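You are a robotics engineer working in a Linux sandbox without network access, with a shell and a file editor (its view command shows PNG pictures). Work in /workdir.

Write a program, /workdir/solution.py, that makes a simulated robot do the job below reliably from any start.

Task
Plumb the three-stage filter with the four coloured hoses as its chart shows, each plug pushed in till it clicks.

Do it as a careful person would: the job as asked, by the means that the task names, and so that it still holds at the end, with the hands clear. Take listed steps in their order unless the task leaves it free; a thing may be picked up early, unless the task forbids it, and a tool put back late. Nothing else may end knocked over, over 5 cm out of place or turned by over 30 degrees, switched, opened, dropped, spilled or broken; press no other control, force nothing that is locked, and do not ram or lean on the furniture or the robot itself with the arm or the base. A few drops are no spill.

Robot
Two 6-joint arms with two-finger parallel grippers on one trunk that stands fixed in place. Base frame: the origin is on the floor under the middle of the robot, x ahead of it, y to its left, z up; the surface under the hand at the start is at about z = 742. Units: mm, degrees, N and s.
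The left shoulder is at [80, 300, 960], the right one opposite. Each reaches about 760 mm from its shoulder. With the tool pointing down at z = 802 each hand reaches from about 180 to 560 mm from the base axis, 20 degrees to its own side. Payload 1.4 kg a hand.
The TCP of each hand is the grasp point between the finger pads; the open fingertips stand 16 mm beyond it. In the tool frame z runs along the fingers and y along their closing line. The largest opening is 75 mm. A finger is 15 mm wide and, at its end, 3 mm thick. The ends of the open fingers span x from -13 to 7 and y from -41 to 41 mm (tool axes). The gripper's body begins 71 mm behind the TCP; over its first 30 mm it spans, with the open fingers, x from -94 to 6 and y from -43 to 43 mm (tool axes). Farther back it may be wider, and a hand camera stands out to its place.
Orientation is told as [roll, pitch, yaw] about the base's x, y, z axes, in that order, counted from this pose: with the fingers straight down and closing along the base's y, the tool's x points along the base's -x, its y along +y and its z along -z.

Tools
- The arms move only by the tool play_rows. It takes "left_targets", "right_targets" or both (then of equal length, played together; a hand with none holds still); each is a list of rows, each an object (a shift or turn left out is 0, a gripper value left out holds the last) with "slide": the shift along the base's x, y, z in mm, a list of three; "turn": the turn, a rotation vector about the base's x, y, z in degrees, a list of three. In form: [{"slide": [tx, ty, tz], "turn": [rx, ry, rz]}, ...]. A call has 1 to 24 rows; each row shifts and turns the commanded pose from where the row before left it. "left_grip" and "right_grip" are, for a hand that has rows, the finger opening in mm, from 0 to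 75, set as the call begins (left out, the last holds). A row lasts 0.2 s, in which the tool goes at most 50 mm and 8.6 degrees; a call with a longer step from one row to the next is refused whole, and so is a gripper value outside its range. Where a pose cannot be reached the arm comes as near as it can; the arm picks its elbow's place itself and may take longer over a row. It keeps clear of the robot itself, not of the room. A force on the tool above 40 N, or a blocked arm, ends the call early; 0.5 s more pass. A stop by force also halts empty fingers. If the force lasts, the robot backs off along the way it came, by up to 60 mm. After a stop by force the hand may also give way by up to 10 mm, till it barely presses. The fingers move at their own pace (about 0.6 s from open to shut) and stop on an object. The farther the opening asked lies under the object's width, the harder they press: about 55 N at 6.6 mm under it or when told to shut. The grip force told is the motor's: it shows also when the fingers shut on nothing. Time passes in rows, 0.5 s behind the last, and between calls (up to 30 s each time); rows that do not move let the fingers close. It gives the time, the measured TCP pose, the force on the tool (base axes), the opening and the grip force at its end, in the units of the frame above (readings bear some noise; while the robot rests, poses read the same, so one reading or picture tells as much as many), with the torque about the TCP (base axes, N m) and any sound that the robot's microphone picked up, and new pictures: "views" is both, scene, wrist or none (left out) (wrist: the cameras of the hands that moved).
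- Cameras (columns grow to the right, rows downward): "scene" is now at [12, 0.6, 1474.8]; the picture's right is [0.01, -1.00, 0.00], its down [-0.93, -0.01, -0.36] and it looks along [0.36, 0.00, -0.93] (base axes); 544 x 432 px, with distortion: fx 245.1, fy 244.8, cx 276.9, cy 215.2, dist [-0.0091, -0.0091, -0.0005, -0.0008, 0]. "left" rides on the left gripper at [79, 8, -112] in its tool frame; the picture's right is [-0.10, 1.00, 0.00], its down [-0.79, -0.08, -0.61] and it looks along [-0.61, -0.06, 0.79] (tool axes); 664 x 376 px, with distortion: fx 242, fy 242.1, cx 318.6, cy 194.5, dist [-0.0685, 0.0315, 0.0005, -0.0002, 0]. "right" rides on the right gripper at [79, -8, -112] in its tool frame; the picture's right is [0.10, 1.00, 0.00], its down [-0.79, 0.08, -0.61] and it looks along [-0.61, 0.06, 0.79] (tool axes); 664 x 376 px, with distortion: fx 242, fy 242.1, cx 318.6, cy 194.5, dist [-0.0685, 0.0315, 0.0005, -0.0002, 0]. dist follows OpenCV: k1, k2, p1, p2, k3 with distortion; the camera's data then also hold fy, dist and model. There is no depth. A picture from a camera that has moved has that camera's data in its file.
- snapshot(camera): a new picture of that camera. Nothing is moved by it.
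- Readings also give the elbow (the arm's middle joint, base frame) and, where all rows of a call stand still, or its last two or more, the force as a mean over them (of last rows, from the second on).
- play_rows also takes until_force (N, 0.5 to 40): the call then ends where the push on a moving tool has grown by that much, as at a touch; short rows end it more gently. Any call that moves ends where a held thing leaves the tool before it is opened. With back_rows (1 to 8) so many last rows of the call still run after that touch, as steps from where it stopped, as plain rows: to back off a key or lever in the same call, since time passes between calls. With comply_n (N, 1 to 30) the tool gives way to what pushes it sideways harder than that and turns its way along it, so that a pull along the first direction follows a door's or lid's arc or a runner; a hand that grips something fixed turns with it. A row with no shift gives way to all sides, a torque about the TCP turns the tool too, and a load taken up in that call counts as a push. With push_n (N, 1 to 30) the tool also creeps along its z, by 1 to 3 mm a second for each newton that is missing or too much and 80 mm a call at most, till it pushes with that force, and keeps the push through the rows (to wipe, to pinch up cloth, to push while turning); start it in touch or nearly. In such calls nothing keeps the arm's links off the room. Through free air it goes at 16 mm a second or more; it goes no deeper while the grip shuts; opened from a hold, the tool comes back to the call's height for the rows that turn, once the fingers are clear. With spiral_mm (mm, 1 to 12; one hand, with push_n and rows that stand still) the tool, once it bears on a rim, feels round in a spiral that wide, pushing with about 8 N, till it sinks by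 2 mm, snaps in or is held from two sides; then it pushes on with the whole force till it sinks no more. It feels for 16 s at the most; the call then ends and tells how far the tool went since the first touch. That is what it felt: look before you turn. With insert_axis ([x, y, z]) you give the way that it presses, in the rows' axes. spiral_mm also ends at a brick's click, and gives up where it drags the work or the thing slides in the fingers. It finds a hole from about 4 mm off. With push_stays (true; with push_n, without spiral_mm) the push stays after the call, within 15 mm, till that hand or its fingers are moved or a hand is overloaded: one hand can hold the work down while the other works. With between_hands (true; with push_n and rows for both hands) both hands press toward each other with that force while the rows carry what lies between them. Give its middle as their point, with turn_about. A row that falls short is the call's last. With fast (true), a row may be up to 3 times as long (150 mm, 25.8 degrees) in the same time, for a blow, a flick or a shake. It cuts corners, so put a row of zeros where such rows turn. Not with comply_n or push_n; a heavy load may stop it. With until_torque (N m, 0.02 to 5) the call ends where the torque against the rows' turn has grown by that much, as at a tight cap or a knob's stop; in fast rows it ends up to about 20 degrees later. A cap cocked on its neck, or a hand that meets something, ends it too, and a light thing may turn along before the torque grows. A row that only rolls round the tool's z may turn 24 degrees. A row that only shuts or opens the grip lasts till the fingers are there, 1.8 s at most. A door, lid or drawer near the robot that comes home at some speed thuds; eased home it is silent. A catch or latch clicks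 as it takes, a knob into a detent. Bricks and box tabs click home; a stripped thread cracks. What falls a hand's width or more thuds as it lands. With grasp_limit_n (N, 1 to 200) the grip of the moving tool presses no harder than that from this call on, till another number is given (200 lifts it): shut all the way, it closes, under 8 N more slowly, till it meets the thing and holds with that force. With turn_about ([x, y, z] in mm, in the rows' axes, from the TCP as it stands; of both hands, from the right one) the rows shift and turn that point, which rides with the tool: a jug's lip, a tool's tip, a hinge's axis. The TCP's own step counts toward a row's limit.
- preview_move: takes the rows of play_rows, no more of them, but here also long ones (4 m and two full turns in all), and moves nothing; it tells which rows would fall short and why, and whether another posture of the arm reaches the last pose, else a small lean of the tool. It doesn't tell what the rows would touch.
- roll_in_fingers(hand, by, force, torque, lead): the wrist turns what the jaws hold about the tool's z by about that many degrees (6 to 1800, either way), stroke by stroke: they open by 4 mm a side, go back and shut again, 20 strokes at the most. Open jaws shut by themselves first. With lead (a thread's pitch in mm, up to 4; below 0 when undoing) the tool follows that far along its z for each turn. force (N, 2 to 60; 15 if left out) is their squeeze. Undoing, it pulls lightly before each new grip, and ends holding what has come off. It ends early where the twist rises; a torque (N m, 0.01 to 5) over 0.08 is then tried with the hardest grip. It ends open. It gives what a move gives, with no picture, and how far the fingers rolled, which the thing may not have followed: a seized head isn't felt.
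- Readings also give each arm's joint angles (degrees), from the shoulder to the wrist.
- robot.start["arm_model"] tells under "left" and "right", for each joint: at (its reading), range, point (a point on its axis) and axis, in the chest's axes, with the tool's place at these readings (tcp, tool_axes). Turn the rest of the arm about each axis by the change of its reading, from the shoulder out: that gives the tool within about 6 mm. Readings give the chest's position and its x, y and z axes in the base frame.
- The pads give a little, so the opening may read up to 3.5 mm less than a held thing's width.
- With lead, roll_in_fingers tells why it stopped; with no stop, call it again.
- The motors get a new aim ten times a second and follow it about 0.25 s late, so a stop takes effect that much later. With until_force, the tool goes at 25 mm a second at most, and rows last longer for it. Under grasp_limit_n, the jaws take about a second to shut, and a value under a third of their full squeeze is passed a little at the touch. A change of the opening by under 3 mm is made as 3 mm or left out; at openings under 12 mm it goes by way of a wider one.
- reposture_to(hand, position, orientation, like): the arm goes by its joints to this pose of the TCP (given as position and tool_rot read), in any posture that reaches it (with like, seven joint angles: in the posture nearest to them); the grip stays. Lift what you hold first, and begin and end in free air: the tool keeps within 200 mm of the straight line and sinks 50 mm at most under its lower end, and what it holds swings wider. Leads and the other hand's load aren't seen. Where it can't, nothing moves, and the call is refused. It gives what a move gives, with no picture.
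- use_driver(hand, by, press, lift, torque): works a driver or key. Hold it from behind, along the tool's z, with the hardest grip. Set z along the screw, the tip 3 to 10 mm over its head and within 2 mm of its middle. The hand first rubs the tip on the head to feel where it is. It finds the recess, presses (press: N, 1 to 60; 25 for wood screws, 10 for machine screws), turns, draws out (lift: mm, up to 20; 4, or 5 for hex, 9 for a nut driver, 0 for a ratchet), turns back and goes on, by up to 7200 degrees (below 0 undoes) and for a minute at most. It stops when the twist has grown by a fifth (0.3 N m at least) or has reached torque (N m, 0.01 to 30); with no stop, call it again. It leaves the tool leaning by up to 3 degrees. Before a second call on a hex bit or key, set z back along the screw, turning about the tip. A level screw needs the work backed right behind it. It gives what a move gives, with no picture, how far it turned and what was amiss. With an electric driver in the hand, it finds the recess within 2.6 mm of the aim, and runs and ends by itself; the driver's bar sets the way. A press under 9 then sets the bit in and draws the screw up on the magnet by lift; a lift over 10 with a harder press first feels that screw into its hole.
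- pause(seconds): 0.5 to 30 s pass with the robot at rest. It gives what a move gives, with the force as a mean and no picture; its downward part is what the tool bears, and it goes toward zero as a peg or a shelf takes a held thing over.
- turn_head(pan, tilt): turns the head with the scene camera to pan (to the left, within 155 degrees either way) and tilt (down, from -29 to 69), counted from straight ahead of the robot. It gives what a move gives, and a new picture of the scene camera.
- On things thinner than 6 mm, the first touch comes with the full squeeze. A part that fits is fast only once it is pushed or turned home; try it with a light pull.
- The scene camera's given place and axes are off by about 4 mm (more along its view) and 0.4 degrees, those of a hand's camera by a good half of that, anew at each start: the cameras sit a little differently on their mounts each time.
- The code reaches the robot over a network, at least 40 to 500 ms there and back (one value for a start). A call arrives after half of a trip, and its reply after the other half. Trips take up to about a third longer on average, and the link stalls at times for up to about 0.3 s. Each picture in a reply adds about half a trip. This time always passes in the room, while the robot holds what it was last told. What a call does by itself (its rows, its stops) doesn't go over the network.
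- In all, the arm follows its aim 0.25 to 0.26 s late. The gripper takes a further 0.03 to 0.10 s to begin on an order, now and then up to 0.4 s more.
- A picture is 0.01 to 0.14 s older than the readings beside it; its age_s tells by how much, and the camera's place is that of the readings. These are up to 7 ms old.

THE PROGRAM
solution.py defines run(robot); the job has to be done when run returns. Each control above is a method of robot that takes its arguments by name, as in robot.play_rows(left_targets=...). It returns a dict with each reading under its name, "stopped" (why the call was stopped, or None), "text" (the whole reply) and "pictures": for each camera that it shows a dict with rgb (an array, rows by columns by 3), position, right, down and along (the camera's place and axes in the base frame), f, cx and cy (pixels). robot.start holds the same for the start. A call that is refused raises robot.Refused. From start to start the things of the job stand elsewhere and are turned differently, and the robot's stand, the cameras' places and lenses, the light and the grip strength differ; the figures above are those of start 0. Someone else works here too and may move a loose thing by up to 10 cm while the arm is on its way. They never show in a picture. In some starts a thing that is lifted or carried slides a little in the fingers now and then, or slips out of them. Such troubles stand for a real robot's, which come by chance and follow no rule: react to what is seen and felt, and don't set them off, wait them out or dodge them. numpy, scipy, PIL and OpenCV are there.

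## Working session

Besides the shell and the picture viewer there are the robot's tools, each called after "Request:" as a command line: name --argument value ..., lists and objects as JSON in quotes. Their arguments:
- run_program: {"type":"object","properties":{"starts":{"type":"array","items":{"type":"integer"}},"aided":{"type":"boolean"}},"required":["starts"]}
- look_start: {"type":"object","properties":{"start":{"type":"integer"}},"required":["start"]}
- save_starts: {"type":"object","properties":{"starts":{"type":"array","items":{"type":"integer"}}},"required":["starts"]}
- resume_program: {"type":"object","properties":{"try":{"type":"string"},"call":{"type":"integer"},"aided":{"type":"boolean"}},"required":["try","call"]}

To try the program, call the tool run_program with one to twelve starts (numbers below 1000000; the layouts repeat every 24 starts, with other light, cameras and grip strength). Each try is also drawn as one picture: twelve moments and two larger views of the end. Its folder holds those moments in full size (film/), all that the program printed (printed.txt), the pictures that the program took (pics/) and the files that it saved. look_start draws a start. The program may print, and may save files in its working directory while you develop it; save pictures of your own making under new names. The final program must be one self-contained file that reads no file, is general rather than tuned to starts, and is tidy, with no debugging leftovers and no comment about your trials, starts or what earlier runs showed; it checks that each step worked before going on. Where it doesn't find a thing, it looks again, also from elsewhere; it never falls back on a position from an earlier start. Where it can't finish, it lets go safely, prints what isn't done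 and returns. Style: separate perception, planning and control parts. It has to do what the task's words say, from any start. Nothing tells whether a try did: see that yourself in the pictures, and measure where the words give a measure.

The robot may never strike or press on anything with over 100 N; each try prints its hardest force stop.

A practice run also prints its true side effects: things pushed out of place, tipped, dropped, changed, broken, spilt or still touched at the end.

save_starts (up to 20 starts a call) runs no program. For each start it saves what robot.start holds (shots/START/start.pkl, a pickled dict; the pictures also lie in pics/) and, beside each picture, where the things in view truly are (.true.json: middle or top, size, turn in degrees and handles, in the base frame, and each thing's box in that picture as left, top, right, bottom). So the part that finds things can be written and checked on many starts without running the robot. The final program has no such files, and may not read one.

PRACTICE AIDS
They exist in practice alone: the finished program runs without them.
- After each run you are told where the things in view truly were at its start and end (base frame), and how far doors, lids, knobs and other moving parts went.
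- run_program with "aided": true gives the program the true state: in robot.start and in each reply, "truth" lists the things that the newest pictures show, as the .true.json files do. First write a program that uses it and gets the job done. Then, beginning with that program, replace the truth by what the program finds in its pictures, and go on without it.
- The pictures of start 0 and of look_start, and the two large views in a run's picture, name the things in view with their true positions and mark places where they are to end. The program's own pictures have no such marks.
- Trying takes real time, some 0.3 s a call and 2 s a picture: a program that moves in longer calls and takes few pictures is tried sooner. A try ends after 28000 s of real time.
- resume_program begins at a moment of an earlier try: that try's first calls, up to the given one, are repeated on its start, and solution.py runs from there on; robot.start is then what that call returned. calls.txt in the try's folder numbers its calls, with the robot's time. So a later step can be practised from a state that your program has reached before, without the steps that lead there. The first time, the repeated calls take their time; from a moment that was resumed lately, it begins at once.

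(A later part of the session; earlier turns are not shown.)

View /workdir/v/w0.png

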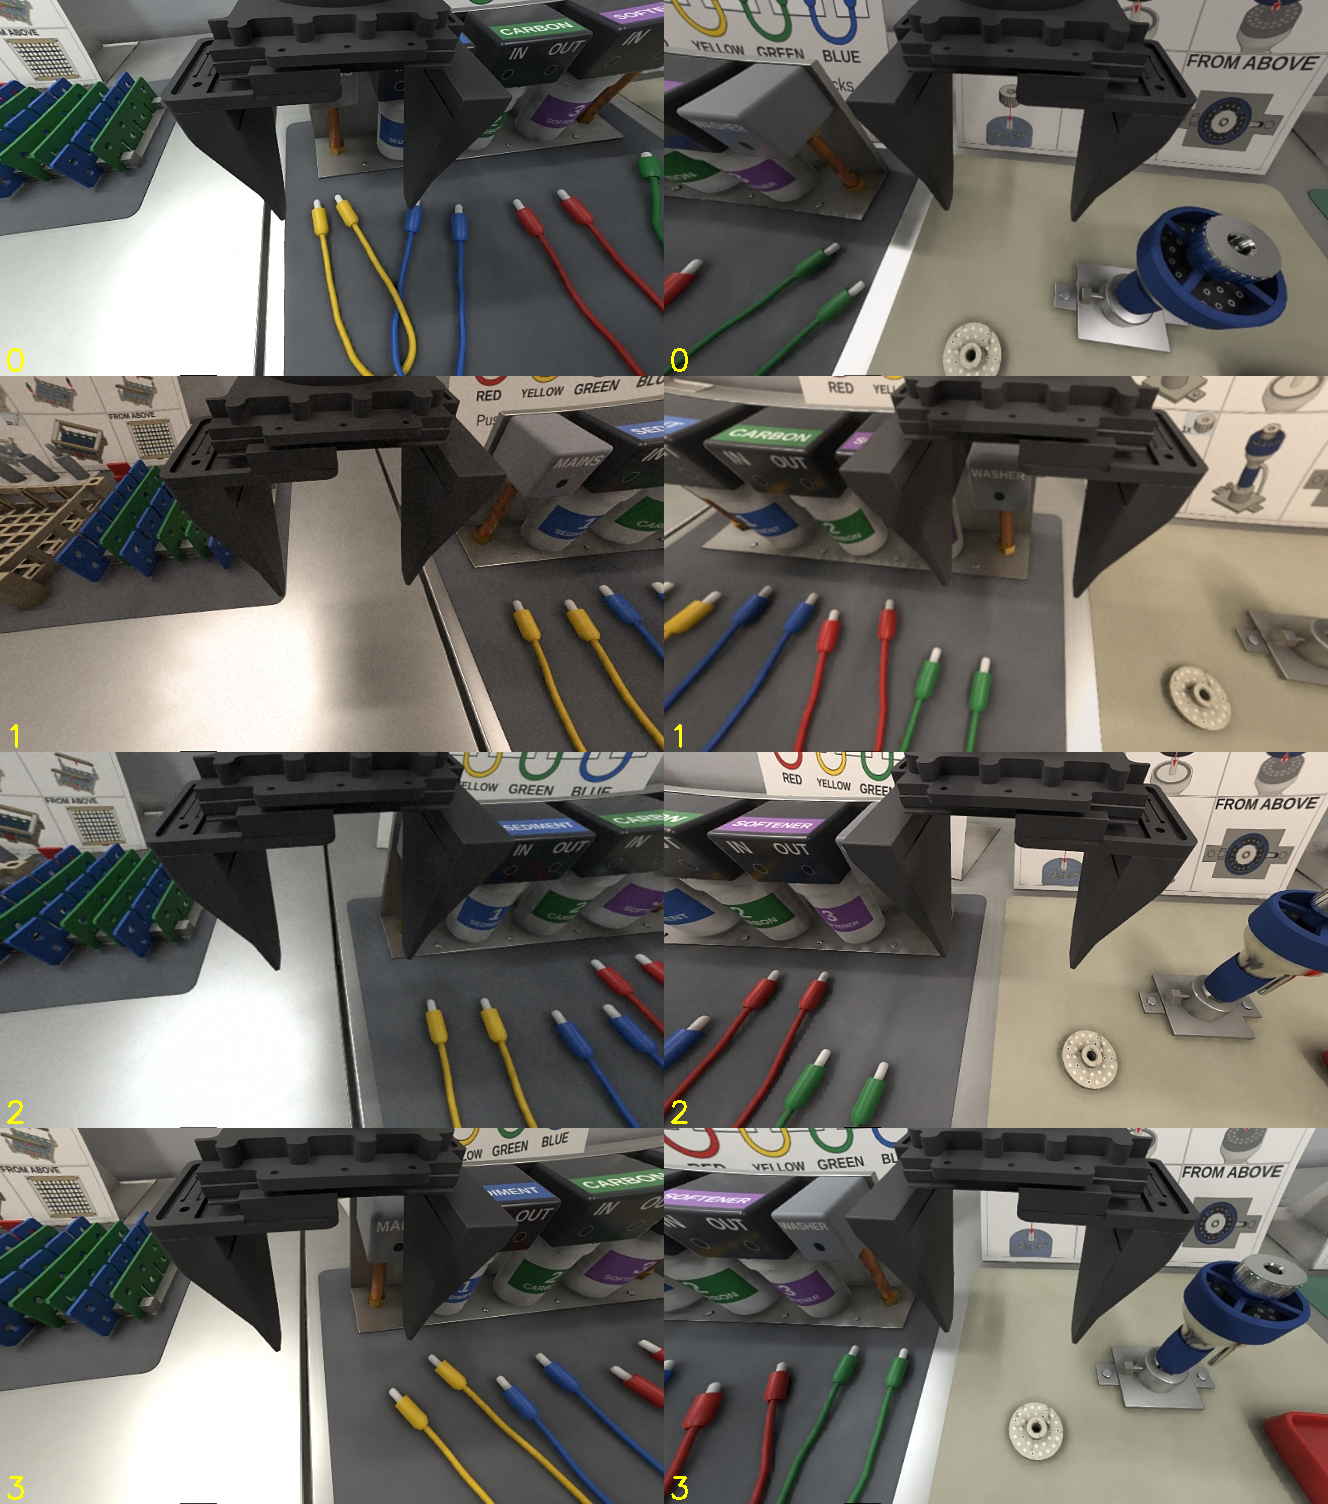

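View /workdir/runs/002_start1/pics/000_scene.png

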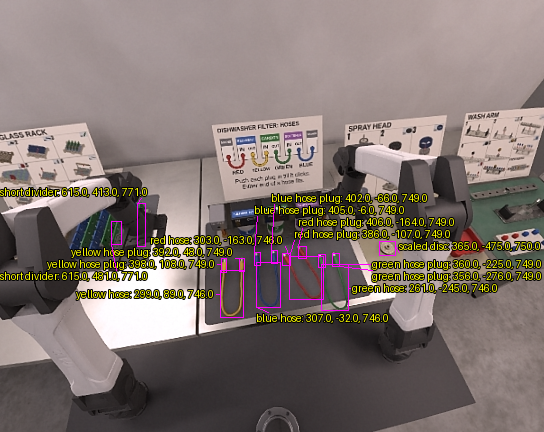

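```bash
cd /workdir; cat > dev.py <<'EOF'
import pickle, json, glob, cv2, numpy as np
from scipy.spatial.transform import Rotation as Rot
np.set_printoptions(precision=2, suppress=True, linewidth=160)
def start(s): return pickle.load(open(f'/workdir/shots/{s}/start.pkl','rb'))
def loadpic(path):
    p=json.load(open(path.replace('.png','.json')))
    p={k:(np.array(v) if isinstance(v,list) else v) for k,v in p.items()}
    p['rgb']=cv2.imread(path)[:,:,::-1].copy()
    return p
def K(p): return np.array([[p['f'],0,p['cx']],[0,p['fy'],p['cy']],[0,0,1.]])
def Rc(p): return np.array([p['right'],p['down'],p['along']]).T
def ray(p,uv):
    n=cv2.undistortPoints(np.array(uv,float).reshape(-1,1,2),K(p),np.array(p['dist'])).reshape(-1,2)
    d=np.c_[n,np.ones(len(n))]@Rc(p).T
    return d/np.linalg.norm(d,axis=1)[:,None]
def onz(p,uv,z):
    d=ray(p,uv); return p['position']+d*((z-p['position'][2])/d[:,2])[:,None]
def proj(p,X):
    Xc=(np.array(X,float).reshape(-1,3)-p['position'])@Rc(p)
    return cv2.projectPoints(Xc,np.zeros(3),np.zeros(3),K(p),np.array(p['dist']))[0].reshape(-1,2)
EOF
python3 -c "
from dev import *
p=start(0)['pictures']['scene']
z=lambda a,b:(140+(a+.5)/5-.5,40+(b+.5)/5-.5)
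print(onz(p,[z(232,697),z(850,700)],744))
for h in [860,880,900]:
  print(h,onz(p,[z(250,550),z(388,550),z(432,550),z(570,551),z(615,553),z(752,555),z(790,568),z(868,568),z(140,460),z(878,462),z(826,596)],h))
for s in range(20):
  d=start(s); print(s,d['left_joint angles'],d['right_joint angles'], d['pictures']['scene']['rgb'].shape)
"

```

```text
[[ 425.17  313.35  744.  ]
 [ 426.87 -106.37  744.  ]]
860 [[ 460.41  267.49  860.  ]
 [ 461.09  184.36  860.  ]
 [ 461.32  157.89  860.  ]
 [ 461.37   74.89  860.  ]
 [ 460.19   47.8   860.  ]
 [ 459.58  -34.45  860.  ]
 [ 450.51  -57.07  860.  ]
 [ 451.01 -103.71  860.  ]
 [ 527.16  345.65  860.  ]
 [ 529.67 -113.48  860.  ]
 [ 430.98  -77.95  860.  ]]
880 [[ 445.83  258.8   880.  ]
 [ 446.48  178.38  880.  ]
 [ 446.71  152.77  880.  ]
 [ 446.75   72.47  880.  ]
 [ 445.61   46.27  880.  ]
 [ 445.02  -33.31  880.  ]
 [ 436.24  -55.19  880.  ]
 [ 436.73 -100.31  880.  ]
 [ 510.41  334.43  880.  ]
 [ 512.83 -109.77  880.  ]
 [ 417.35  -75.39  880.  ]]
900 [[ 431.24  250.12  900.  ]
 [ 431.87  172.4   900.  ]
 [ 432.09  147.65  900.  ]
 [ 432.13   70.05  900.  ]
 [ 431.03   44.73  900.  ]
 [ 430.46  -32.17  900.  ]
 [ 421.98  -53.31  900.  ]
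 [ 422.45  -96.92  900.  ]
 [ 493.65  323.2   900.  ]
 [ 495.99 -106.06  900.  ]
 [ 403.72  -72.84  900.  ]]
0 [0.1, 7.9, 0.0, 118.3, 53.2, 90.4, -0.2] [0.3, 26.8, 0.0, 93.4, 59.7, 90.3, -0.2] (432, 544, 3)
1 [-0.1, 26.8, 0.0, 93.5, 59.7, 90.3, -0.2] [0.3, 26.8, 0.0, 93.4, 59.6, 89.8, -0.2] (432, 544, 3)
2 [0.2, 26.5, 0.0, 92.4, 62.0, 90.4, -0.2] [0.2, 26.9, 0.0, 93.4, 60.5, 90.2, -0.2] (432, 544, 3)
3 [-0.2, 26.8, 0.0, 93.4, 59.8, 90.3, -0.2] [-0.3, 26.9, 0.0, 93.4, 59.9, 89.9, -0.2] (432, 544, 3)
4 [0.2, 26.8, 0.0, 93.3, 59.6, 90.2, -0.3] [0.3, 26.9, 0.0, 93.3, 59.7, 90.3, -0.2] (432, 544, 3)
5 [-0.2, 26.8, 0.0, 93.4, 59.7, 90.3, -0.2] [-0.3, 26.9, 0.0, 93.4, 60.2, 90.3, -0.2] (432, 544, 3)
6 [0.4, 26.9, 0.0, 93.4, 59.8, 89.8, -0.2] [0.3, 26.9, 0.0, 93.4, 59.9, 90.3, -0.2] (432, 544, 3)
7 [-0.3, 26.9, 0.0, 93.3, 59.7, 90.3, -0.2] [-0.2, 26.9, 0.0, 93.4, 59.9, 90.2, -0.2] (432, 544, 3)
8 [-0.2, 26.6, 0.0, 93.1, 60.9, 89.6, -0.2] [-0.2, 26.9, 0.0, 93.3, 59.6, 90.3, -0.2] (432, 544, 3)
9 [-0.3, 26.9, 0.0, 93.3, 59.6, 90.3, -0.2] [0.2, 26.9, 0.0, 93.4, 59.8, 89.7, -0.2] (432, 544, 3)
10 [-0.2, 26.9, 0.0, 93.3, 59.9, 89.6, -0.2] [0.3, 26.9, 0.0, 93.4, 59.9, 90.3, -0.2] (432, 544, 3)
11 [-0.3, 26.9, 0.0, 93.3, 59.8, 90.2, -0.2] [0.2, 26.9, 0.0, 93.3, 59.9, 90.3, -0.2] (432, 544, 3)
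12 [0.0, 26.6, 0.0, 92.8, 61.2, 89.7, -0.2] [-0.2, 26.8, 0.0, 93.4, 59.8, 89.8, -0.2] (432, 544, 3)
13 [-0.3, 26.7, 0.0, 93.6, 59.5, 90.2, -0.2] [0.2, 26.9, 0.0, 93.4, 59.6, 90.3, -0.2] (432, 544, 3)
14 [-0.2, 26.8, 0.0, 93.3, 59.7, 90.3, -0.2] [-0.2, 26.8, 0.0, 93.4, 59.8, 89.7, -0.2] (432, 544, 3)
15 [0.3, 26.9, 0.0, 93.4, 59.8, 89.7, -0.2] [-0.2, 26.9, 0.0, 93.3, 59.7, 90.3, -0.3] (432, 544, 3)
16 [-0.2, 26.6, 0.0, 92.5, 61.9, 90.4, -0.2] [0.2, 26.9, 0.0, 93.4, 60.6, 90.2, -0.6] (432, 544, 3)
17 [-0.2, 26.7, 0.0, 93.2, 59.9, 89.8, -0.2] [0.3, 26.6, 0.0, 93.4, 59.5, 90.2, -0.2] (432, 544, 3)
18 [0.1, 26.9, 0.0, 93.4, 59.9, 90.3, -0.2] [-0.3, 27.1, 0.0, 93.5, 59.5, 90.2, -0.2] (432, 544, 3)
19 [-0.2, 26.9, 0.0, 93.4, 59.7, 89.7, -0.3] [-0.2, 26.9, 0.0, 93.3, 59.7, 90.3, -0.2] (432, 544, 3)
```

```bash
cd /workdir; python3 -c "
from dev import *
p=start(4)['pictures']['scene']
cv2.imwrite('v/z4.png',cv2.resize(p['rgb'][120:300,170:390,::-1],None,fx=4,fy=4,interpolation=cv2.INTER_CUBIC))
m=p['rgb'].astype(int)
pur=(m[...,0]>m[...,1]+25)&(m[...,2]>m[...,1]+25)
n,l,st,c=cv2.connectedComponentsWithStats(pur.astype(np.uint8))
for i in range(1,n):
    if st[i,4]>20: print(st[i],onz(p,[c[i]],880))
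p=start(0)['pictures']['scene']
for z in [870,890]:print(onz(p,[(272,245),(272,350)],z))
"
cat > solution.py <<'EOF'
import numpy as np, pickle, time
from scipy.spatial.transform import Rotation as Rot
np.set_printoptions(precision=2, suppress=True, linewidth=160)
R0=np.diag([-1.,1,-1])
def rot(rpy): return Rot.from_euler('xyz',rpy,degrees=True).as_matrix()@R0
class Arm:
    def __init__(s,robot,side):
        s.robot=robot; s.side=side; s.r=robot.start
        s.cp=s.pos.copy(); s.cR=s.R.copy()
    @property
    def pos(s): return np.array(s.r[s.side+'_position'])
    @property
    def R(s): return rot(s.r[s.side+'_tool_rot'])
    def go(s,p,rpy,views='wrist',**k):
        R=rot(rpy); d=np.array(p)-s.cp; w=Rot.from_matrix(R@s.cR.T).as_rotvec(degrees=True)
        n=int(max(1,np.ceil(np.linalg.norm(d)/25),np.ceil(np.linalg.norm(w)/6)))
        rows=[{'slide':list(d/n),'turn':list(w/n)}]*n+[{}]*2
        s.r=s.robot.play_rows(**{s.side+'_targets':rows},views=views,**k)
        s.cp=np.array(p,float); s.cR=R
        print(s.side,p,rpy,'->',s.pos,s.r[s.side+'_tool_rot'],s.r[s.side+'_force'],s.r[s.side+'_joint angles'],s.r['stopped'],s.r['t'])
        return s.r
def run(robot):
    L=Arm(robot,'left'); R=Arm(robot,'right')
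    r=L.go([340,300,930],[0,-30,0]); print(r['text']); print({k:v for k,v in r.items() if k not in('pictures','text')})
    R.go([340,-300,930],[0,-30,0])
    r=robot.turn_head(pan=0,tilt=55); print(r['text'])
    for p,a in [([380,200,900],[0,-30,0]),([430,180,860],[0,-30,0]),([430,120,860],[0,-30,0]),([430,60,860],[0,-45,0]),([430,0,860],[0,-30,0]),([380,0,850],[0,-45,0]),([330,0,850],[0,-50,0]),([380,100,940],[0,-20,0]),([350,100,850],[0,-10,-25]),([340,300,930],[0,-30,0])]:
        L.go(p,a)
    for p,a in [([380,-200,900],[0,-30,0]),([430,-170,860],[0,-30,0]),([430,-110,860],[0,-45,0]),([430,-50,860],[0,-30,0]),([380,0,850],[0,-45,0]),([380,-100,940],[0,-20,0]),([350,-100,850],[0,-10,25]),([340,-300,930],[0,-30,0])]:
        R.go(p,a)
    print(robot.preview_move(left_targets=[{'slide':[0,-500,-170]}])['text'])
    print([a for a in dir(robot) if not a.startswith('_')])
EOF
```

```text
[315  86  21   8 101] [[ 857.59 -162.91  880.  ]]
[300 161  25   6 123] [[513.55 -98.83 880.  ]]
[[166.04  14.48 870.  ]
 [-69.92  10.43 870.  ]]
[[160.95  14.02 890.  ]
 [-67.21  10.11 890.  ]]
```

Request:
run_program --starts '[4]' --aided true

```text
start 4: the program ran to its end; ended at 46 s after 22 calls; force stops 0; side effects: none; picture: runs/003_start4/film.png
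truly, at the start (base frame, mm): red hose middle [316.0, -59.0, 746.0]; red hose plug middle [410.0, -22.0, 749.0], turned 95.0 degrees; red hose plug middle [414.0, -82.0, 749.0], turned 95.0 degrees; yellow hose middle [248.0, 174.0, 746.0]; yellow hose plug middle [343.0, 210.0, 749.0], turned 93.0 degrees; yellow hose plug middle [346.0, 150.0, 749.0], turned 93.0 degrees; green hose middle [312.0, -261.0, 746.0]; green hose plug middle [375.0, -182.0, 749.0], turned 124.0 degrees; green hose plug middle [409.0, -232.0, 749.0], turned 124.0 degrees; blue hose middle [261.0, 37.0, 746.0]; blue hose plug middle [352.0, 80.0, 749.0], turned 98.0 degrees; blue hose plug middle [360.0, 21.0, 749.0], turned 98.0 degrees; scaled disc middle [365.0, -375.0, 750.0], turned -90.0 degrees; knurled nut middle [425.0, -505.0, 890.0], turned -90.0 degrees; spray guard middle [425.0, -505.0, 872.0], turned -90.0 degrees; black disc middle [425.0, -505.0, 868.0], turned -90.0 degrees
truly, at the end (base frame, mm): red hose middle [316.0, -59.0, 746.0]; red hose plug middle [410.0, -22.0, 749.0], turned 95.0 degrees; red hose plug middle [414.0, -82.0, 749.0], turned 95.0 degrees; yellow hose middle [248.0, 174.0, 746.0]; yellow hose plug middle [343.0, 210.0, 749.0], turned 93.0 degrees; yellow hose plug middle [346.0, 150.0, 749.0], turned 93.0 degrees; green hose middle [312.0, -261.0, 746.0]; green hose plug middle [375.0, -182.0, 749.0], turned 124.0 degrees; green hose plug middle [409.0, -232.0, 749.0], turned 124.0 degrees; blue hose middle [261.0, 37.0, 746.0]; blue hose plug middle [352.0, 80.0, 749.0], turned 98.0 degrees; blue hose plug middle [360.0, 21.0, 749.0], turned 98.0 degrees; scaled disc middle [365.0, -375.0, 750.0], turned -90.0 degrees; knurled nut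 middle [425.0, -505.0, 890.0], turned -90.0 degrees; spray guard middle [425.0, -505.0, 872.0], turned -90.0 degrees; black disc middle [425.0, -505.0, 868.0], turned -90.0 degrees
, 110.4, 22.1, 103.6, 25.2] None 12.1
left [430, 60, 860] [0, -45, 0] -> [429.9  60.5 861.3] [-0.3, -45.0, 0.0] [-0.5, -0.3, 0.9] [40.1, 20.9, 0.0, 115.9, 5.6, 116.9, 30.7] None 14.0
left [430, 0, 860] [0, -30, 0] -> [430.8   2.5 860.2] [0.3, -30.4, 0.0] [-2.1, 3.1, 0.7] [42.6, 35.4, 0.0, 87.2, 34.2, 110.3, 38.4] None 15.9
left [380, 0, 850] [0, -45, 0] -> [380.1   1.2 846.9] [0.3, -44.5, -0.3] [1.1, -0.9, -0.2] [51.9, 25.0, 0.0, 112.2, 11.5, 123.5, 42.1] None 17.8
left [330, 0, 850] [0, -50, 0] -> [329.3   1.4 848.5] [1.2, -49.2, -1.3] [0.0, -2.2, 0.0] [60.2, 19.7, 0.0, 121.6, 8.9, 131.2, 48.0] None 19.6
left [380, 100, 940] [0, -20, 0] -> [379.7  98.9 940.2] [-0.2, -20.3, 0.2] [-2.1, 1.4, -1.0] [33.5, 15.7, 0.0, 95.3, 51.8, 100.9, 32.0] None 22.1
left [350, 100, 850] [0, -10, -25] -> [352.1 100.7 853. ] [0.1, -10.5, -24.6] [0.8, 0.4, 0.1] [34.0, 23.2, 0.0, 105.2, 41.2, 91.8, 9.3] None 24.4
left [340, 300, 930] [0, -30, 0] -> [339.7 299.1 930.6] [0.2, -29.9, -0.1] [1.9, -0.6, 0.5] [0.3, -15.0, 0.0, 131.2, 34.0, 90.3, 0.2] None 27.6
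right [380, -200, 900] [0, -30, 0] -> [ 376.5 -200.6  899.5] [-0.1, -29.7, 0.2] [-1.0, 0.1, -1.0] [20.1, 0.1, 0.0, 125.3, 26.4, 99.8, 17.4] None 29.9
right [430, -170, 860] [0, -30, 0] -> [ 428.1 -170.4  860.5] [-0.2, -29.8, 0.2] [-3.5, -3.1, 0.5] [21.9, 16.1, 0.0, 116.5, 19.4, 100.8, 19.0] None 31.8
right [430, -110, 860] [0, -45, 0] -> [ 429.3 -109.2  859.7] [-0.2, -44.5, 0.5] [0.0, 0.2, -0.7] [33.8, 15.6, 0.0, 124.1, 1.1, 112.9, 25.2] None 33.8
right [430, -50, 860] [0, -30, 0] -> [430.1 -51.3 861.1] [0.1, -30.4, -0.1] [-2.2, -2.5, -0.5] [37.5, 28.2, 0.0, 98.6, 28.2, 107.9, 33.6] None 35.7
right [380, 0, 850] [0, -45, 0] -> [378.8  -0.9 850.1] [-0.3, -44.6, 0.5] [1.0, 2.4, 0.5] [52.1, 24.5, 0.0, 112.3, 11.9, 123.6, 42.0] None 37.6
right [380, -100, 940] [0, -20, 0] -> [379.8 -99.  937.1] [0.1, -19.9, -0.2] [-1.7, -0.1, 0.3] [33.4, 16.2, 0.0, 95.4, 51.6, 100.7, 32.0] None 40.2
right [350, -100, 850] [0, -10, 25] -> [ 351.7 -100.8  852.9] [0.0, -10.3, 24.3] [0.7, -0.1, 0.9] [34.0, 23.3, 0.0, 105.2, 41.4, 91.7, 9.6] None 42.5
right [340, -300, 930] [0, -30, 0] -> [ 341.2 -298.7  928.2] [-0.2, -29.9, -0.1] [1.2, 0.6, 1.3] [0.5, -14.5, 0.0, 131.4, 33.2, 90.5, 0.5] None 45.6
left hand would fall short: row 1 (row 1: the arm would meet the other arm; short by 62.0 mm and 0.0 degrees; no clear posture reaches the last pose from here; it does with the tool turned by [0.0, -15.0, 0.0] degrees about the base axes)
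['Refused', 'start']
```

```bash
cd /workdir; ls runs/003_start4 runs/003_start4/pics runs/003_start4/film| head -120 | tr '\n' ' '; head -c 3500 runs/003_start4/printed.txt; head -5 runs/003_start4/calls.txt
python3 -c "
from dev import *
fs=sorted(glob.glob('runs/003_start4/pics/*left.png'))[2:10]
a=[cv2.imread(f)[::-1,::-1] for f in fs]
cv2.imwrite('v/a.png',np.vstack([np.hstack(a[i:i+2]) for i in range(0,8,2)]))
"
```

```text
runs/003_start4: calls.txt film film.png pics printed.txt solution.py  runs/003_start4/film: 00_0s.png 01_6s.png 02_6s.png 03_12s.png 04_18s.png 05_24s.png 06_24s.png 07_30s.png 08_36s.png 09_42s.png 10_42s.png 11_46s.png  runs/003_start4/pics: 000_left.json 000_left.png 000_right.json 000_right.png 000_scene.json 000_scene.png 001_left.json 001_left.png 002_right.json 002_right.png 003_scene.json 003_scene.png 004_left.json 004_left.png 005_left.json 005_left.png 006_left.json 006_left.png 008_left.json 008_left.png 009_left.json 009_left.png 010_left.json 010_left.png 012_left.json 012_left.png 013_left.json 013_left.png 014_left.json 014_left.png 016_left.json 016_left.png 017_right.json 017_right.png 019_right.json 019_right.png 020_right.json 020_right.png 021_right.json 021_right.png 023_right.json 023_right.png 024_right.json 024_right.png 025_right.json 025_right.png 027_right.json 027_right.png left [340, 300, 930] [0, -30, 0] -> [340.9 300.4 929.4] [0.1, -29.4, -0.2] [2.6, -0.7, 1.2] [-0.1, -14.2, 0.0, 130.7, 34.1, 90.0, -0.2] None 2.1
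t: 2.1
left_position: [340.9, 300.4, 929.4]
left_tool_rot: [0.1, -29.4, -0.2]
left_force: [2.6, -0.7, 1.2]
left_mean force: [1.81, -0.12, 1.07]
left_moment: [-0.03, 0.06, 0.03]
left_finger_gap: 75.1
left_finger_force: 0.2
left_joint angles: [-0.1, -14.2, 0.0, 130.7, 34.1, 90.0, -0.2]
left_elbow: [15.2, 300.0, 1216.1]
right_position: [397.5, -299.4, 883.9]
right_tool_rot: [-0.3, -0.1, 0.5]
right_force: [-0.3, 0.2, -0.2]
right_mean force: [-0.21, -0.16, 0.11]
right_moment: [-0.03, 0.01, 0.02]
right_finger_gap: 75.1
right_finger_force: 0.1
right_joint angles: [0.3, 26.9, 0.0, 93.3, 59.7, 90.3, -0.2]
right_elbow: [199.2, -298.9, 1195.0]
left joints allow a turn about the tool's z of: [120.0, -120.0]
chest position: [0.1, -0.0, 960.0]
chest axes: [[1.0, 0.0, 0.0], [0.0, 1.0, 0.0], [0.0, 0.0, 1.0]]
head pan, tilt: [0.9, 62.4]
{'stopped': None, 't': 2.1, 'left_position': [340.9, 300.4, 929.4], 'left_tool_rot': [0.1, -29.4, -0.2], 'left_force': [2.6, -0.7, 1.2], 'left_mean force': [1.81, -0.12, 1.07], 'left_moment': [-0.03, 0.06, 0.03], 'left_finger_gap': 75.1, 'left_finger_force': 0.2, 'left_joint angles': [-0.1, -14.2, 0.0, 130.7, 34.1, 90.0, -0.2], 'left_elbow': [15.2, 300.0, 1216.1], 'right_position': [397.5, -299.4, 883.9], 'right_tool_rot': [-0.3, -0.1, 0.5], 'right_force': [-0.3, 0.2, -0.2], 'right_mean force': [-0.21, -0.16, 0.11], 'right_moment': [-0.03, 0.01, 0.02], 'right_finger_gap': 75.1, 'right_finger_force': 0.1, 'right_joint angles': [0.3, 26.9, 0.0, 93.3, 59.7, 90.3, -0.2], 'right_elbow': [199.2, -298.9, 1195.0], "left joints allow a turn about the tool's z of": [120.0, -120.0], 'chest position': [0.1, -0.0, 960.0], 'chest axes': [[1.0, 0.0, 0.0], [0.0, 1.0, 0.0], [0.0, 0.0, 1.0]], 'head pan, tilt': [0.9, 62.4], 'truth': [{'name': 'red hose', 'centre': [316.0, -59.0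, 746.0], 'corners': [[256.0, -44.0, 744.0], [260.0, -84.0, 744.0], [394.0, -83.0, 749.0], [389.0, -24.0, 749.0]], 'top_z': 750.0}, {'name': 'red hose plug', 'centre': [410.0, -22.0, 749.0], 'size': [16.0, 16.0, 45.0], 'yaw': 95.0, 'tilt': 90, 'foot_top_z': [741.0, 757.0]}, {'name': 'red hose plug', 'centre': [414.0, -82.0, 749.0], 'size': [16.0, 16.0, 45.0], 'yaw': 95.0, 'tilt': 90, 'foot_top_z': [741.0, 758.0]}, {'name': 'yellow hose', 'centre': [248.0, 174.0, 746.0], 'corners': [[184.0, 186.0, 744.0], [190.0, 150.0, 744.0], [326.0, 149.0, 749.0], [322.0, 209.0, 749.0]], 'top_z': 750.0}, {'name': 'yellow hose plug', 'centre': [343.0, 210.0, 749.0], 'size': [16.0, 16.0, 45.0], 'yaw': 93.0, 'tilt': 90, 'foot_top_z': [741.0, 758.0]}, {'name': 'yellow hose plug', 'centre': [346.0, 150.0, 749.0], 'size': [16.0, 16.0, 45.0], 'yaw': 93.0, 'tilt': 90, 'foot_top_z': [741.0, 758.0]}, {'name': 'green hose', 'centre': [312.0, -261.0, 746.0], 'corners': [[253.0, -284.0, 744.0], [267.0, -311.0, 744.0], [392.0, -244.0, 749.0], [358.0, -194.0, 749.0]], 'top_z': 750.0}, {'name': 'green hose plug', 'centre': [375.0, -182.0, 749.0], 'size': [16.0, 16.0, 45.0], 'yaw': 124.0, 'tilt': 90, 'foot_top_z': [741.0, 758.0]}, {'name': 'green hose plug', 'centre': [409.0, -232.0, 749.0], 'size': [16.0, 16.0, 45.0], 'yaw': 124.0, 'tilt': 90, 'foot_top_z': [741.0, 757.0]}, {'name': 'blue hose', 'centre': [261.0, 37.0, 746.0], 'corners': [[197.0, 43.0, 744.0], [199.0, 12.0, 744.0], [340.0, 18.0, 749.0], [332.0, 77.0, 749.0]], 'top_z': 750.0}, {'name': 'bl1 2.1 s play_rows
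2 4.4 s play_rows
3 5.9 s turn_head
4 8.3 s play_rows
5 10.2 s play_rows
```

View /workdir/v/a.png

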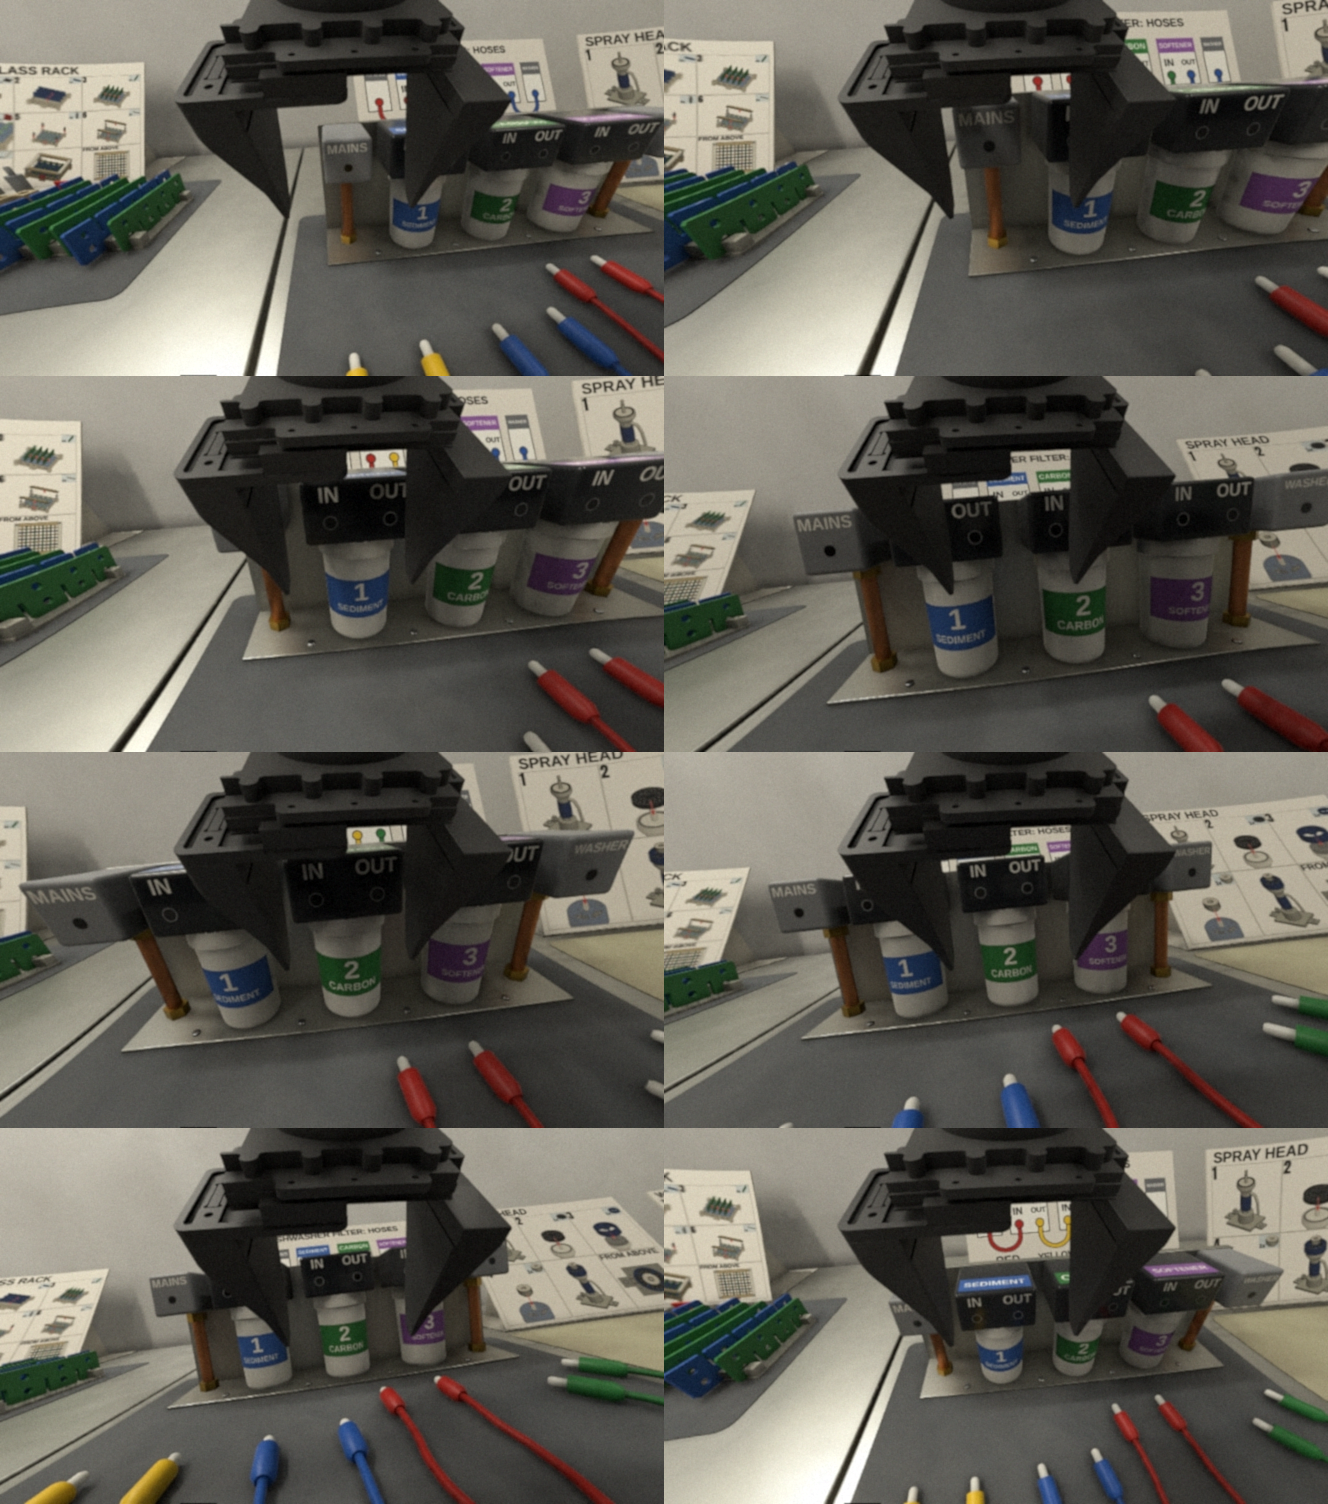

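```bash
cd /workdir; python3 -c "
from dev import *
a=cv2.imread('runs/003_start4/pics/010_left.png')[::-1,::-1]
a=np.clip((a/255.)**0.7*300,0,255).astype(np.uint8)
cv2.imwrite('v/a.png',cv2.resize(a[50:320,0:664],None,fx=2.5,fy=2.5,interpolation=cv2.INTER_CUBIC))
"
```

```text
(no output)
```

View /workdir/v/a.png

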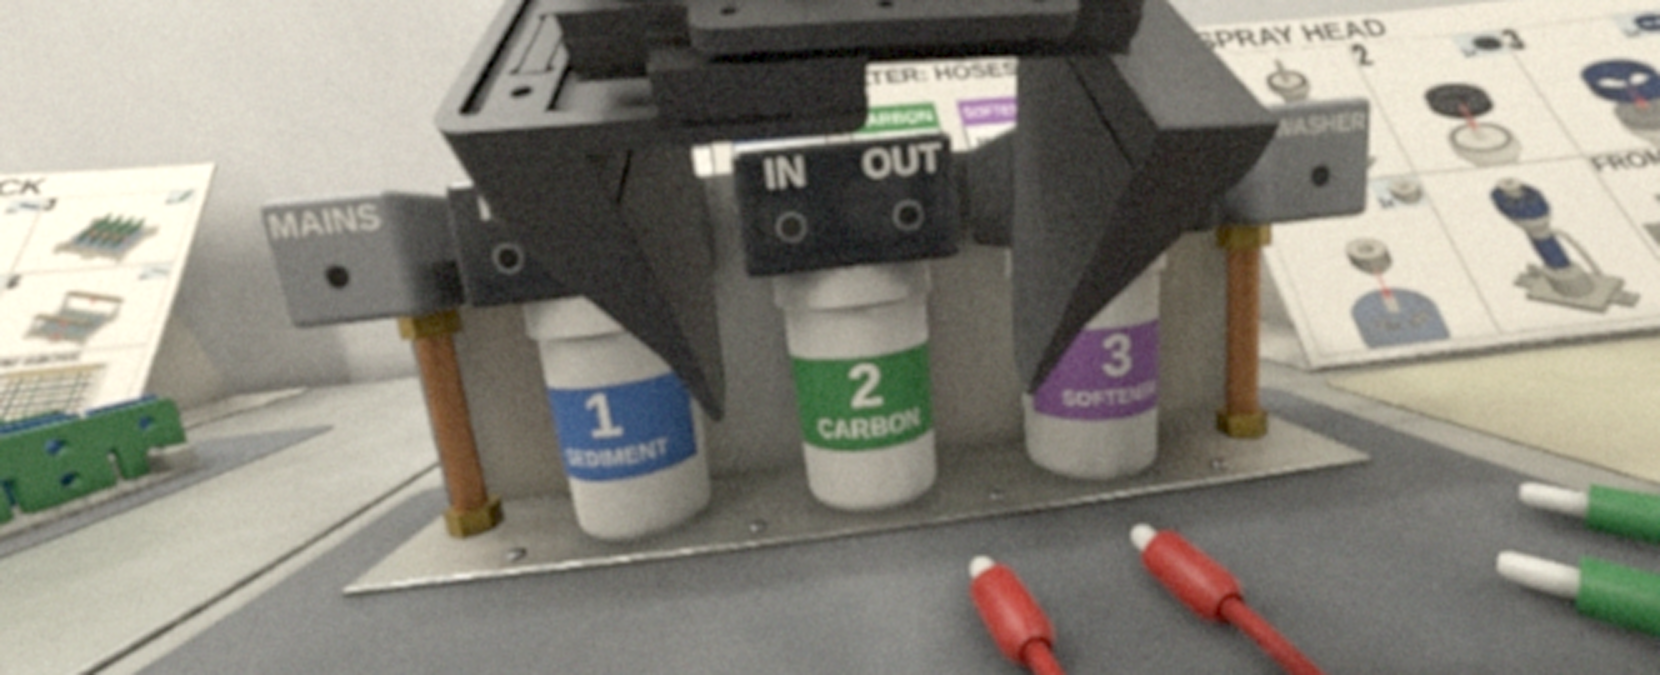

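```bash
cd /workdir; cat > ba0.py <<'EOF'
from dev import *
from scipy.optimize import least_squares
obs={'004':dict(P0=(348,168),P3=(507,157),P4=(544,155),P5=(597,153),P6=(635,149),BL=(327,264),BR=(654,231)),
'005':dict(P0=(326,146),P3=(539,132),P4=(590,129),BL=(305,275)),
'006':dict(P1=(330,147),P2=(390,143),P4=(521,133),P5=(594,128),P6=(643,124),BL=(243,283)),
'008':dict(P0=(166,175),P2=(311,162),P3=(391,155),P5=(519,144),P6=(567,140),P7=(643,131),BL=(164,326),BR=(655,267)),
'009':dict(P0=(80,171),P1=(170,163),P3=(311,149),P4=(376,142),P6=(514,130),P7=(590,122),BL=(122,298),BR=(572,246)),
'010':dict(P0=(135,160),P1=(203,153),P3=(316,141),P4=(363,136),P7=(528,120),BL=(138,287),BR=(547,233)),
'012':dict(P0=(172,171),P3=(319,153),P4=(357,149),BL=(167,279),BR=(523,229)),
'013':dict(P0=(252,195),P1=(313,191),P2=(354,188),P5=(514,173),P6=(544,170),P7=(598,165),BL=(255,269),BR=(560,237))}
pics={k:loadpic(f'runs/003_start4/pics/{k}_left.png') for k in obs}
names=[f'P{i}' for i in range(8)]+['BL','BR']
X0=np.array([[500,200-55*i,860] for i in range(8)]+[[480,220,744],[480,-200,744]],float)
def res(x):
    X=x[:30].reshape(-1,3); r=[]; g=x[30:36]
    for j,k in enumerate(obs):
        d=x[36+6*j:42+6*j]; p=dict(pics[k]); R=Rc(p)@Rot.from_rotvec(g[3:],degrees=True).as_matrix(); R=Rot.from_rotvec(d[3:],degrees=True).as_matrix()@R
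        p['right'],p['down'],p['along']=R.T; p['position']=p['position']+d[:3]+R@g[:3]
        for n,uv in obs[k].items(): r+=list((proj(p,X[names.index(n)])[0]-[663-uv[0],375-uv[1]])/0.6)
        r+=list(d[:3]/2)+list(d[3:]/1)
    r+=list(g[:3]/8)+list(g[3:]/4)
    r+=list((X[8:,2]-744)/1)
    return np.array(r)
s=least_squares(res,np.r_[X0.ravel(),np.zeros(6+6*len(obs))])
print(s.x[:30].reshape(-1,3)); print(s.x[30:].reshape(-1,6)); print(np.sqrt(np.mean(s.fun**2)))
X=s.x[:30].reshape(-1,3); print(np.linalg.norm(np.diff(X,axis=0),axis=1))
EOF
python3 ba0.py
```

```text
[[ 460.19  186.82  873.4 ]
 [ 460.7   122.73  872.78]
 [ 459.72   77.48  872.56]
 [ 456.92   15.22  873.43]
 [ 458.23  -31.21  873.39]
 [ 461.93 -101.56  872.11]
 [ 461.64 -144.99  872.24]
 [ 456.88 -206.77  874.53]
 [ 469.27  217.23  744.13]
 [ 464.92 -236.96  744.45]]
[[ -5.02  -9.76 -19.08  -0.38  -0.16   0.92]
 [ -1.41   0.15   1.26  -1.11   0.6    0.37]
 [ -0.78   0.17   0.76  -0.71  -0.1    0.23]
 [ -0.56   0.93   0.54  -0.29  -0.09  -0.1 ]
 [ -2.8   -1.03   0.28   0.3   -0.73  -0.12]
 [ -1.51  -3.52  -0.74   0.56  -0.51   0.39]
 [ -1.39   1.88  -2.01   0.8   -0.51  -0.45]
 [  1.64  -0.42  -2.28   0.94  -0.44   0.32]
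 [  6.82   1.84  -0.13  -0.34   1.76  -0.04]]
1.1223369950359159
[ 64.09  45.26  62.33  46.45  70.45  43.43  62.01 443.77 454.21]
```

```bash
cd /workdir; cat > t1.py <<'EOF'
from dev import *
T=[t for t in json.load(open('shots/4/pics/000_scene.true.json'))['things'] if 'plug' in t['name']]
out=[]
for n in ['000_left','000_right','014_left','025_right','012_left','024_right']:
    p=loadpic(f'runs/003_start4/pics/{n}.png'); im=p['rgb'][:,:,::-1].copy()
    for t in T:
        a=np.radians(t['yaw']-90); d=np.array([np.cos(a),np.sin(a),0]); c=np.array(t['centre'])
        if (c-p['position'])@p['along']<30: continue
        u=proj(p,[c-22.5*d,c+22.5*d]).astype(int)
        cv2.line(im,tuple(u[0]),tuple(u[1]),(255,0,255),1)
    out.append(im[::-1,::-1])
cv2.imwrite('v/a.png',np.vstack([np.hstack(out[i:i+2]) for i in range(0,6,2)]))
EOF
python3 t1.py
```

```text
(no output)
```

View /workdir/v/a.png

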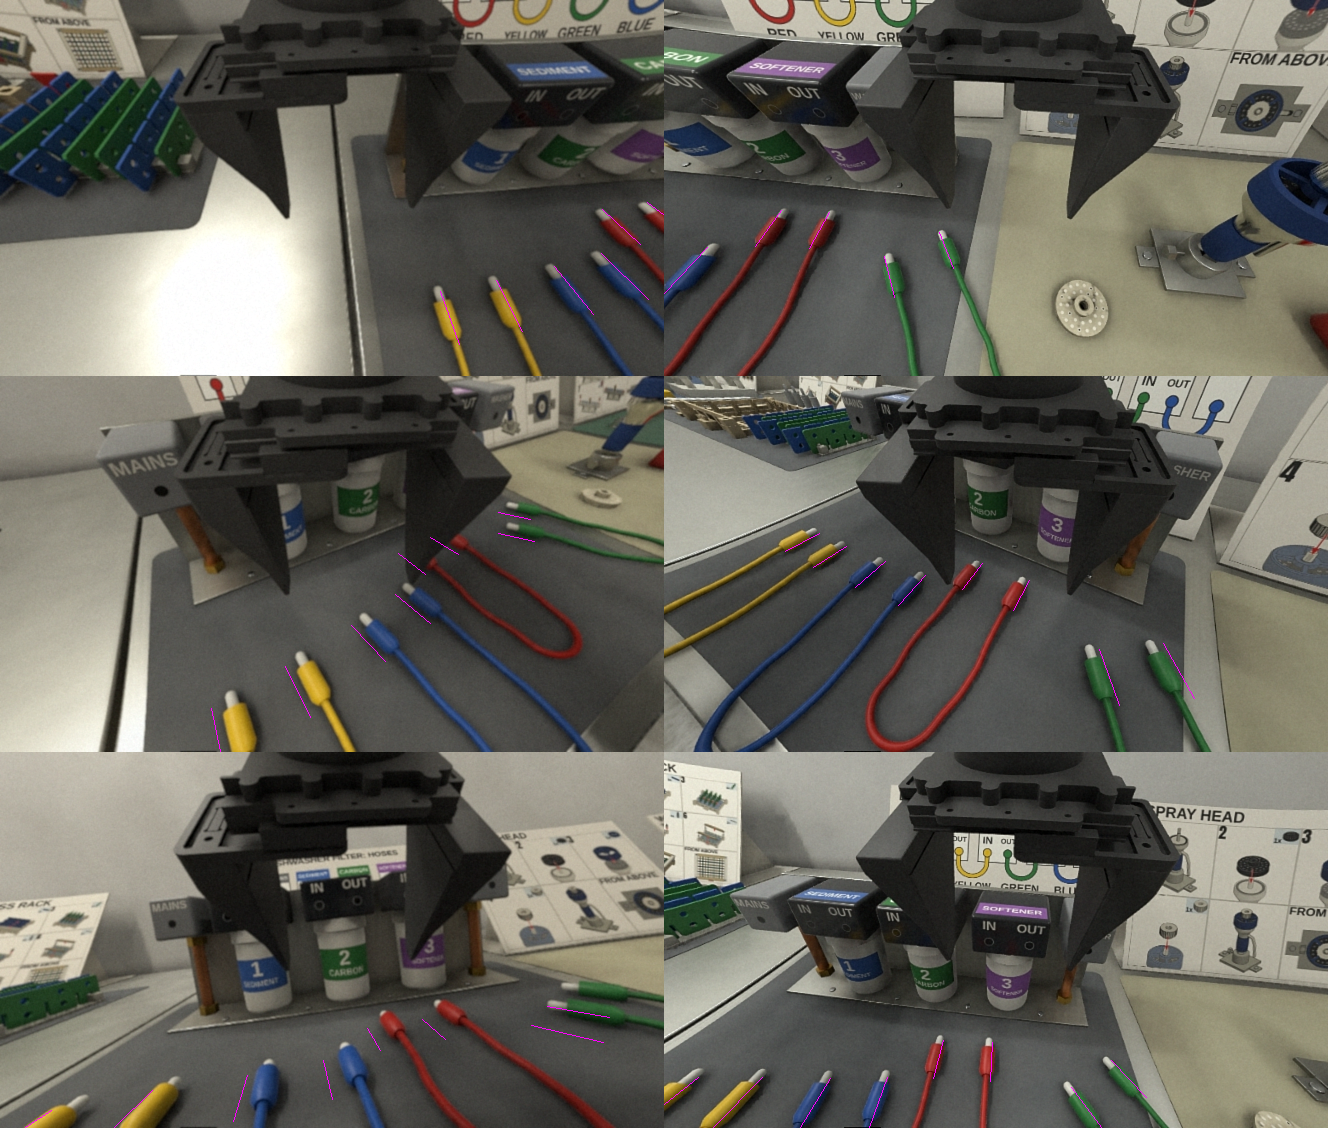

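```bash
cd /workdir; python3 -c "
from dev import *
fs=sorted(glob.glob('runs/003_start4/pics/*right.png'))[2:8]
print(fs)
a=[cv2.imread(f)[::-1,::-1] for f in fs]
cv2.imwrite('v/a.png',np.vstack([np.hstack(a[i:i+2]) for i in range(0,6,2)]))
"
```

```text
['runs/003_start4/pics/017_right.png', 'runs/003_start4/pics/019_right.png', 'runs/003_start4/pics/020_right.png', 'runs/003_start4/pics/021_right.png', 'runs/003_start4/pics/023_right.png', 'runs/003_start4/pics/024_right.png']
```

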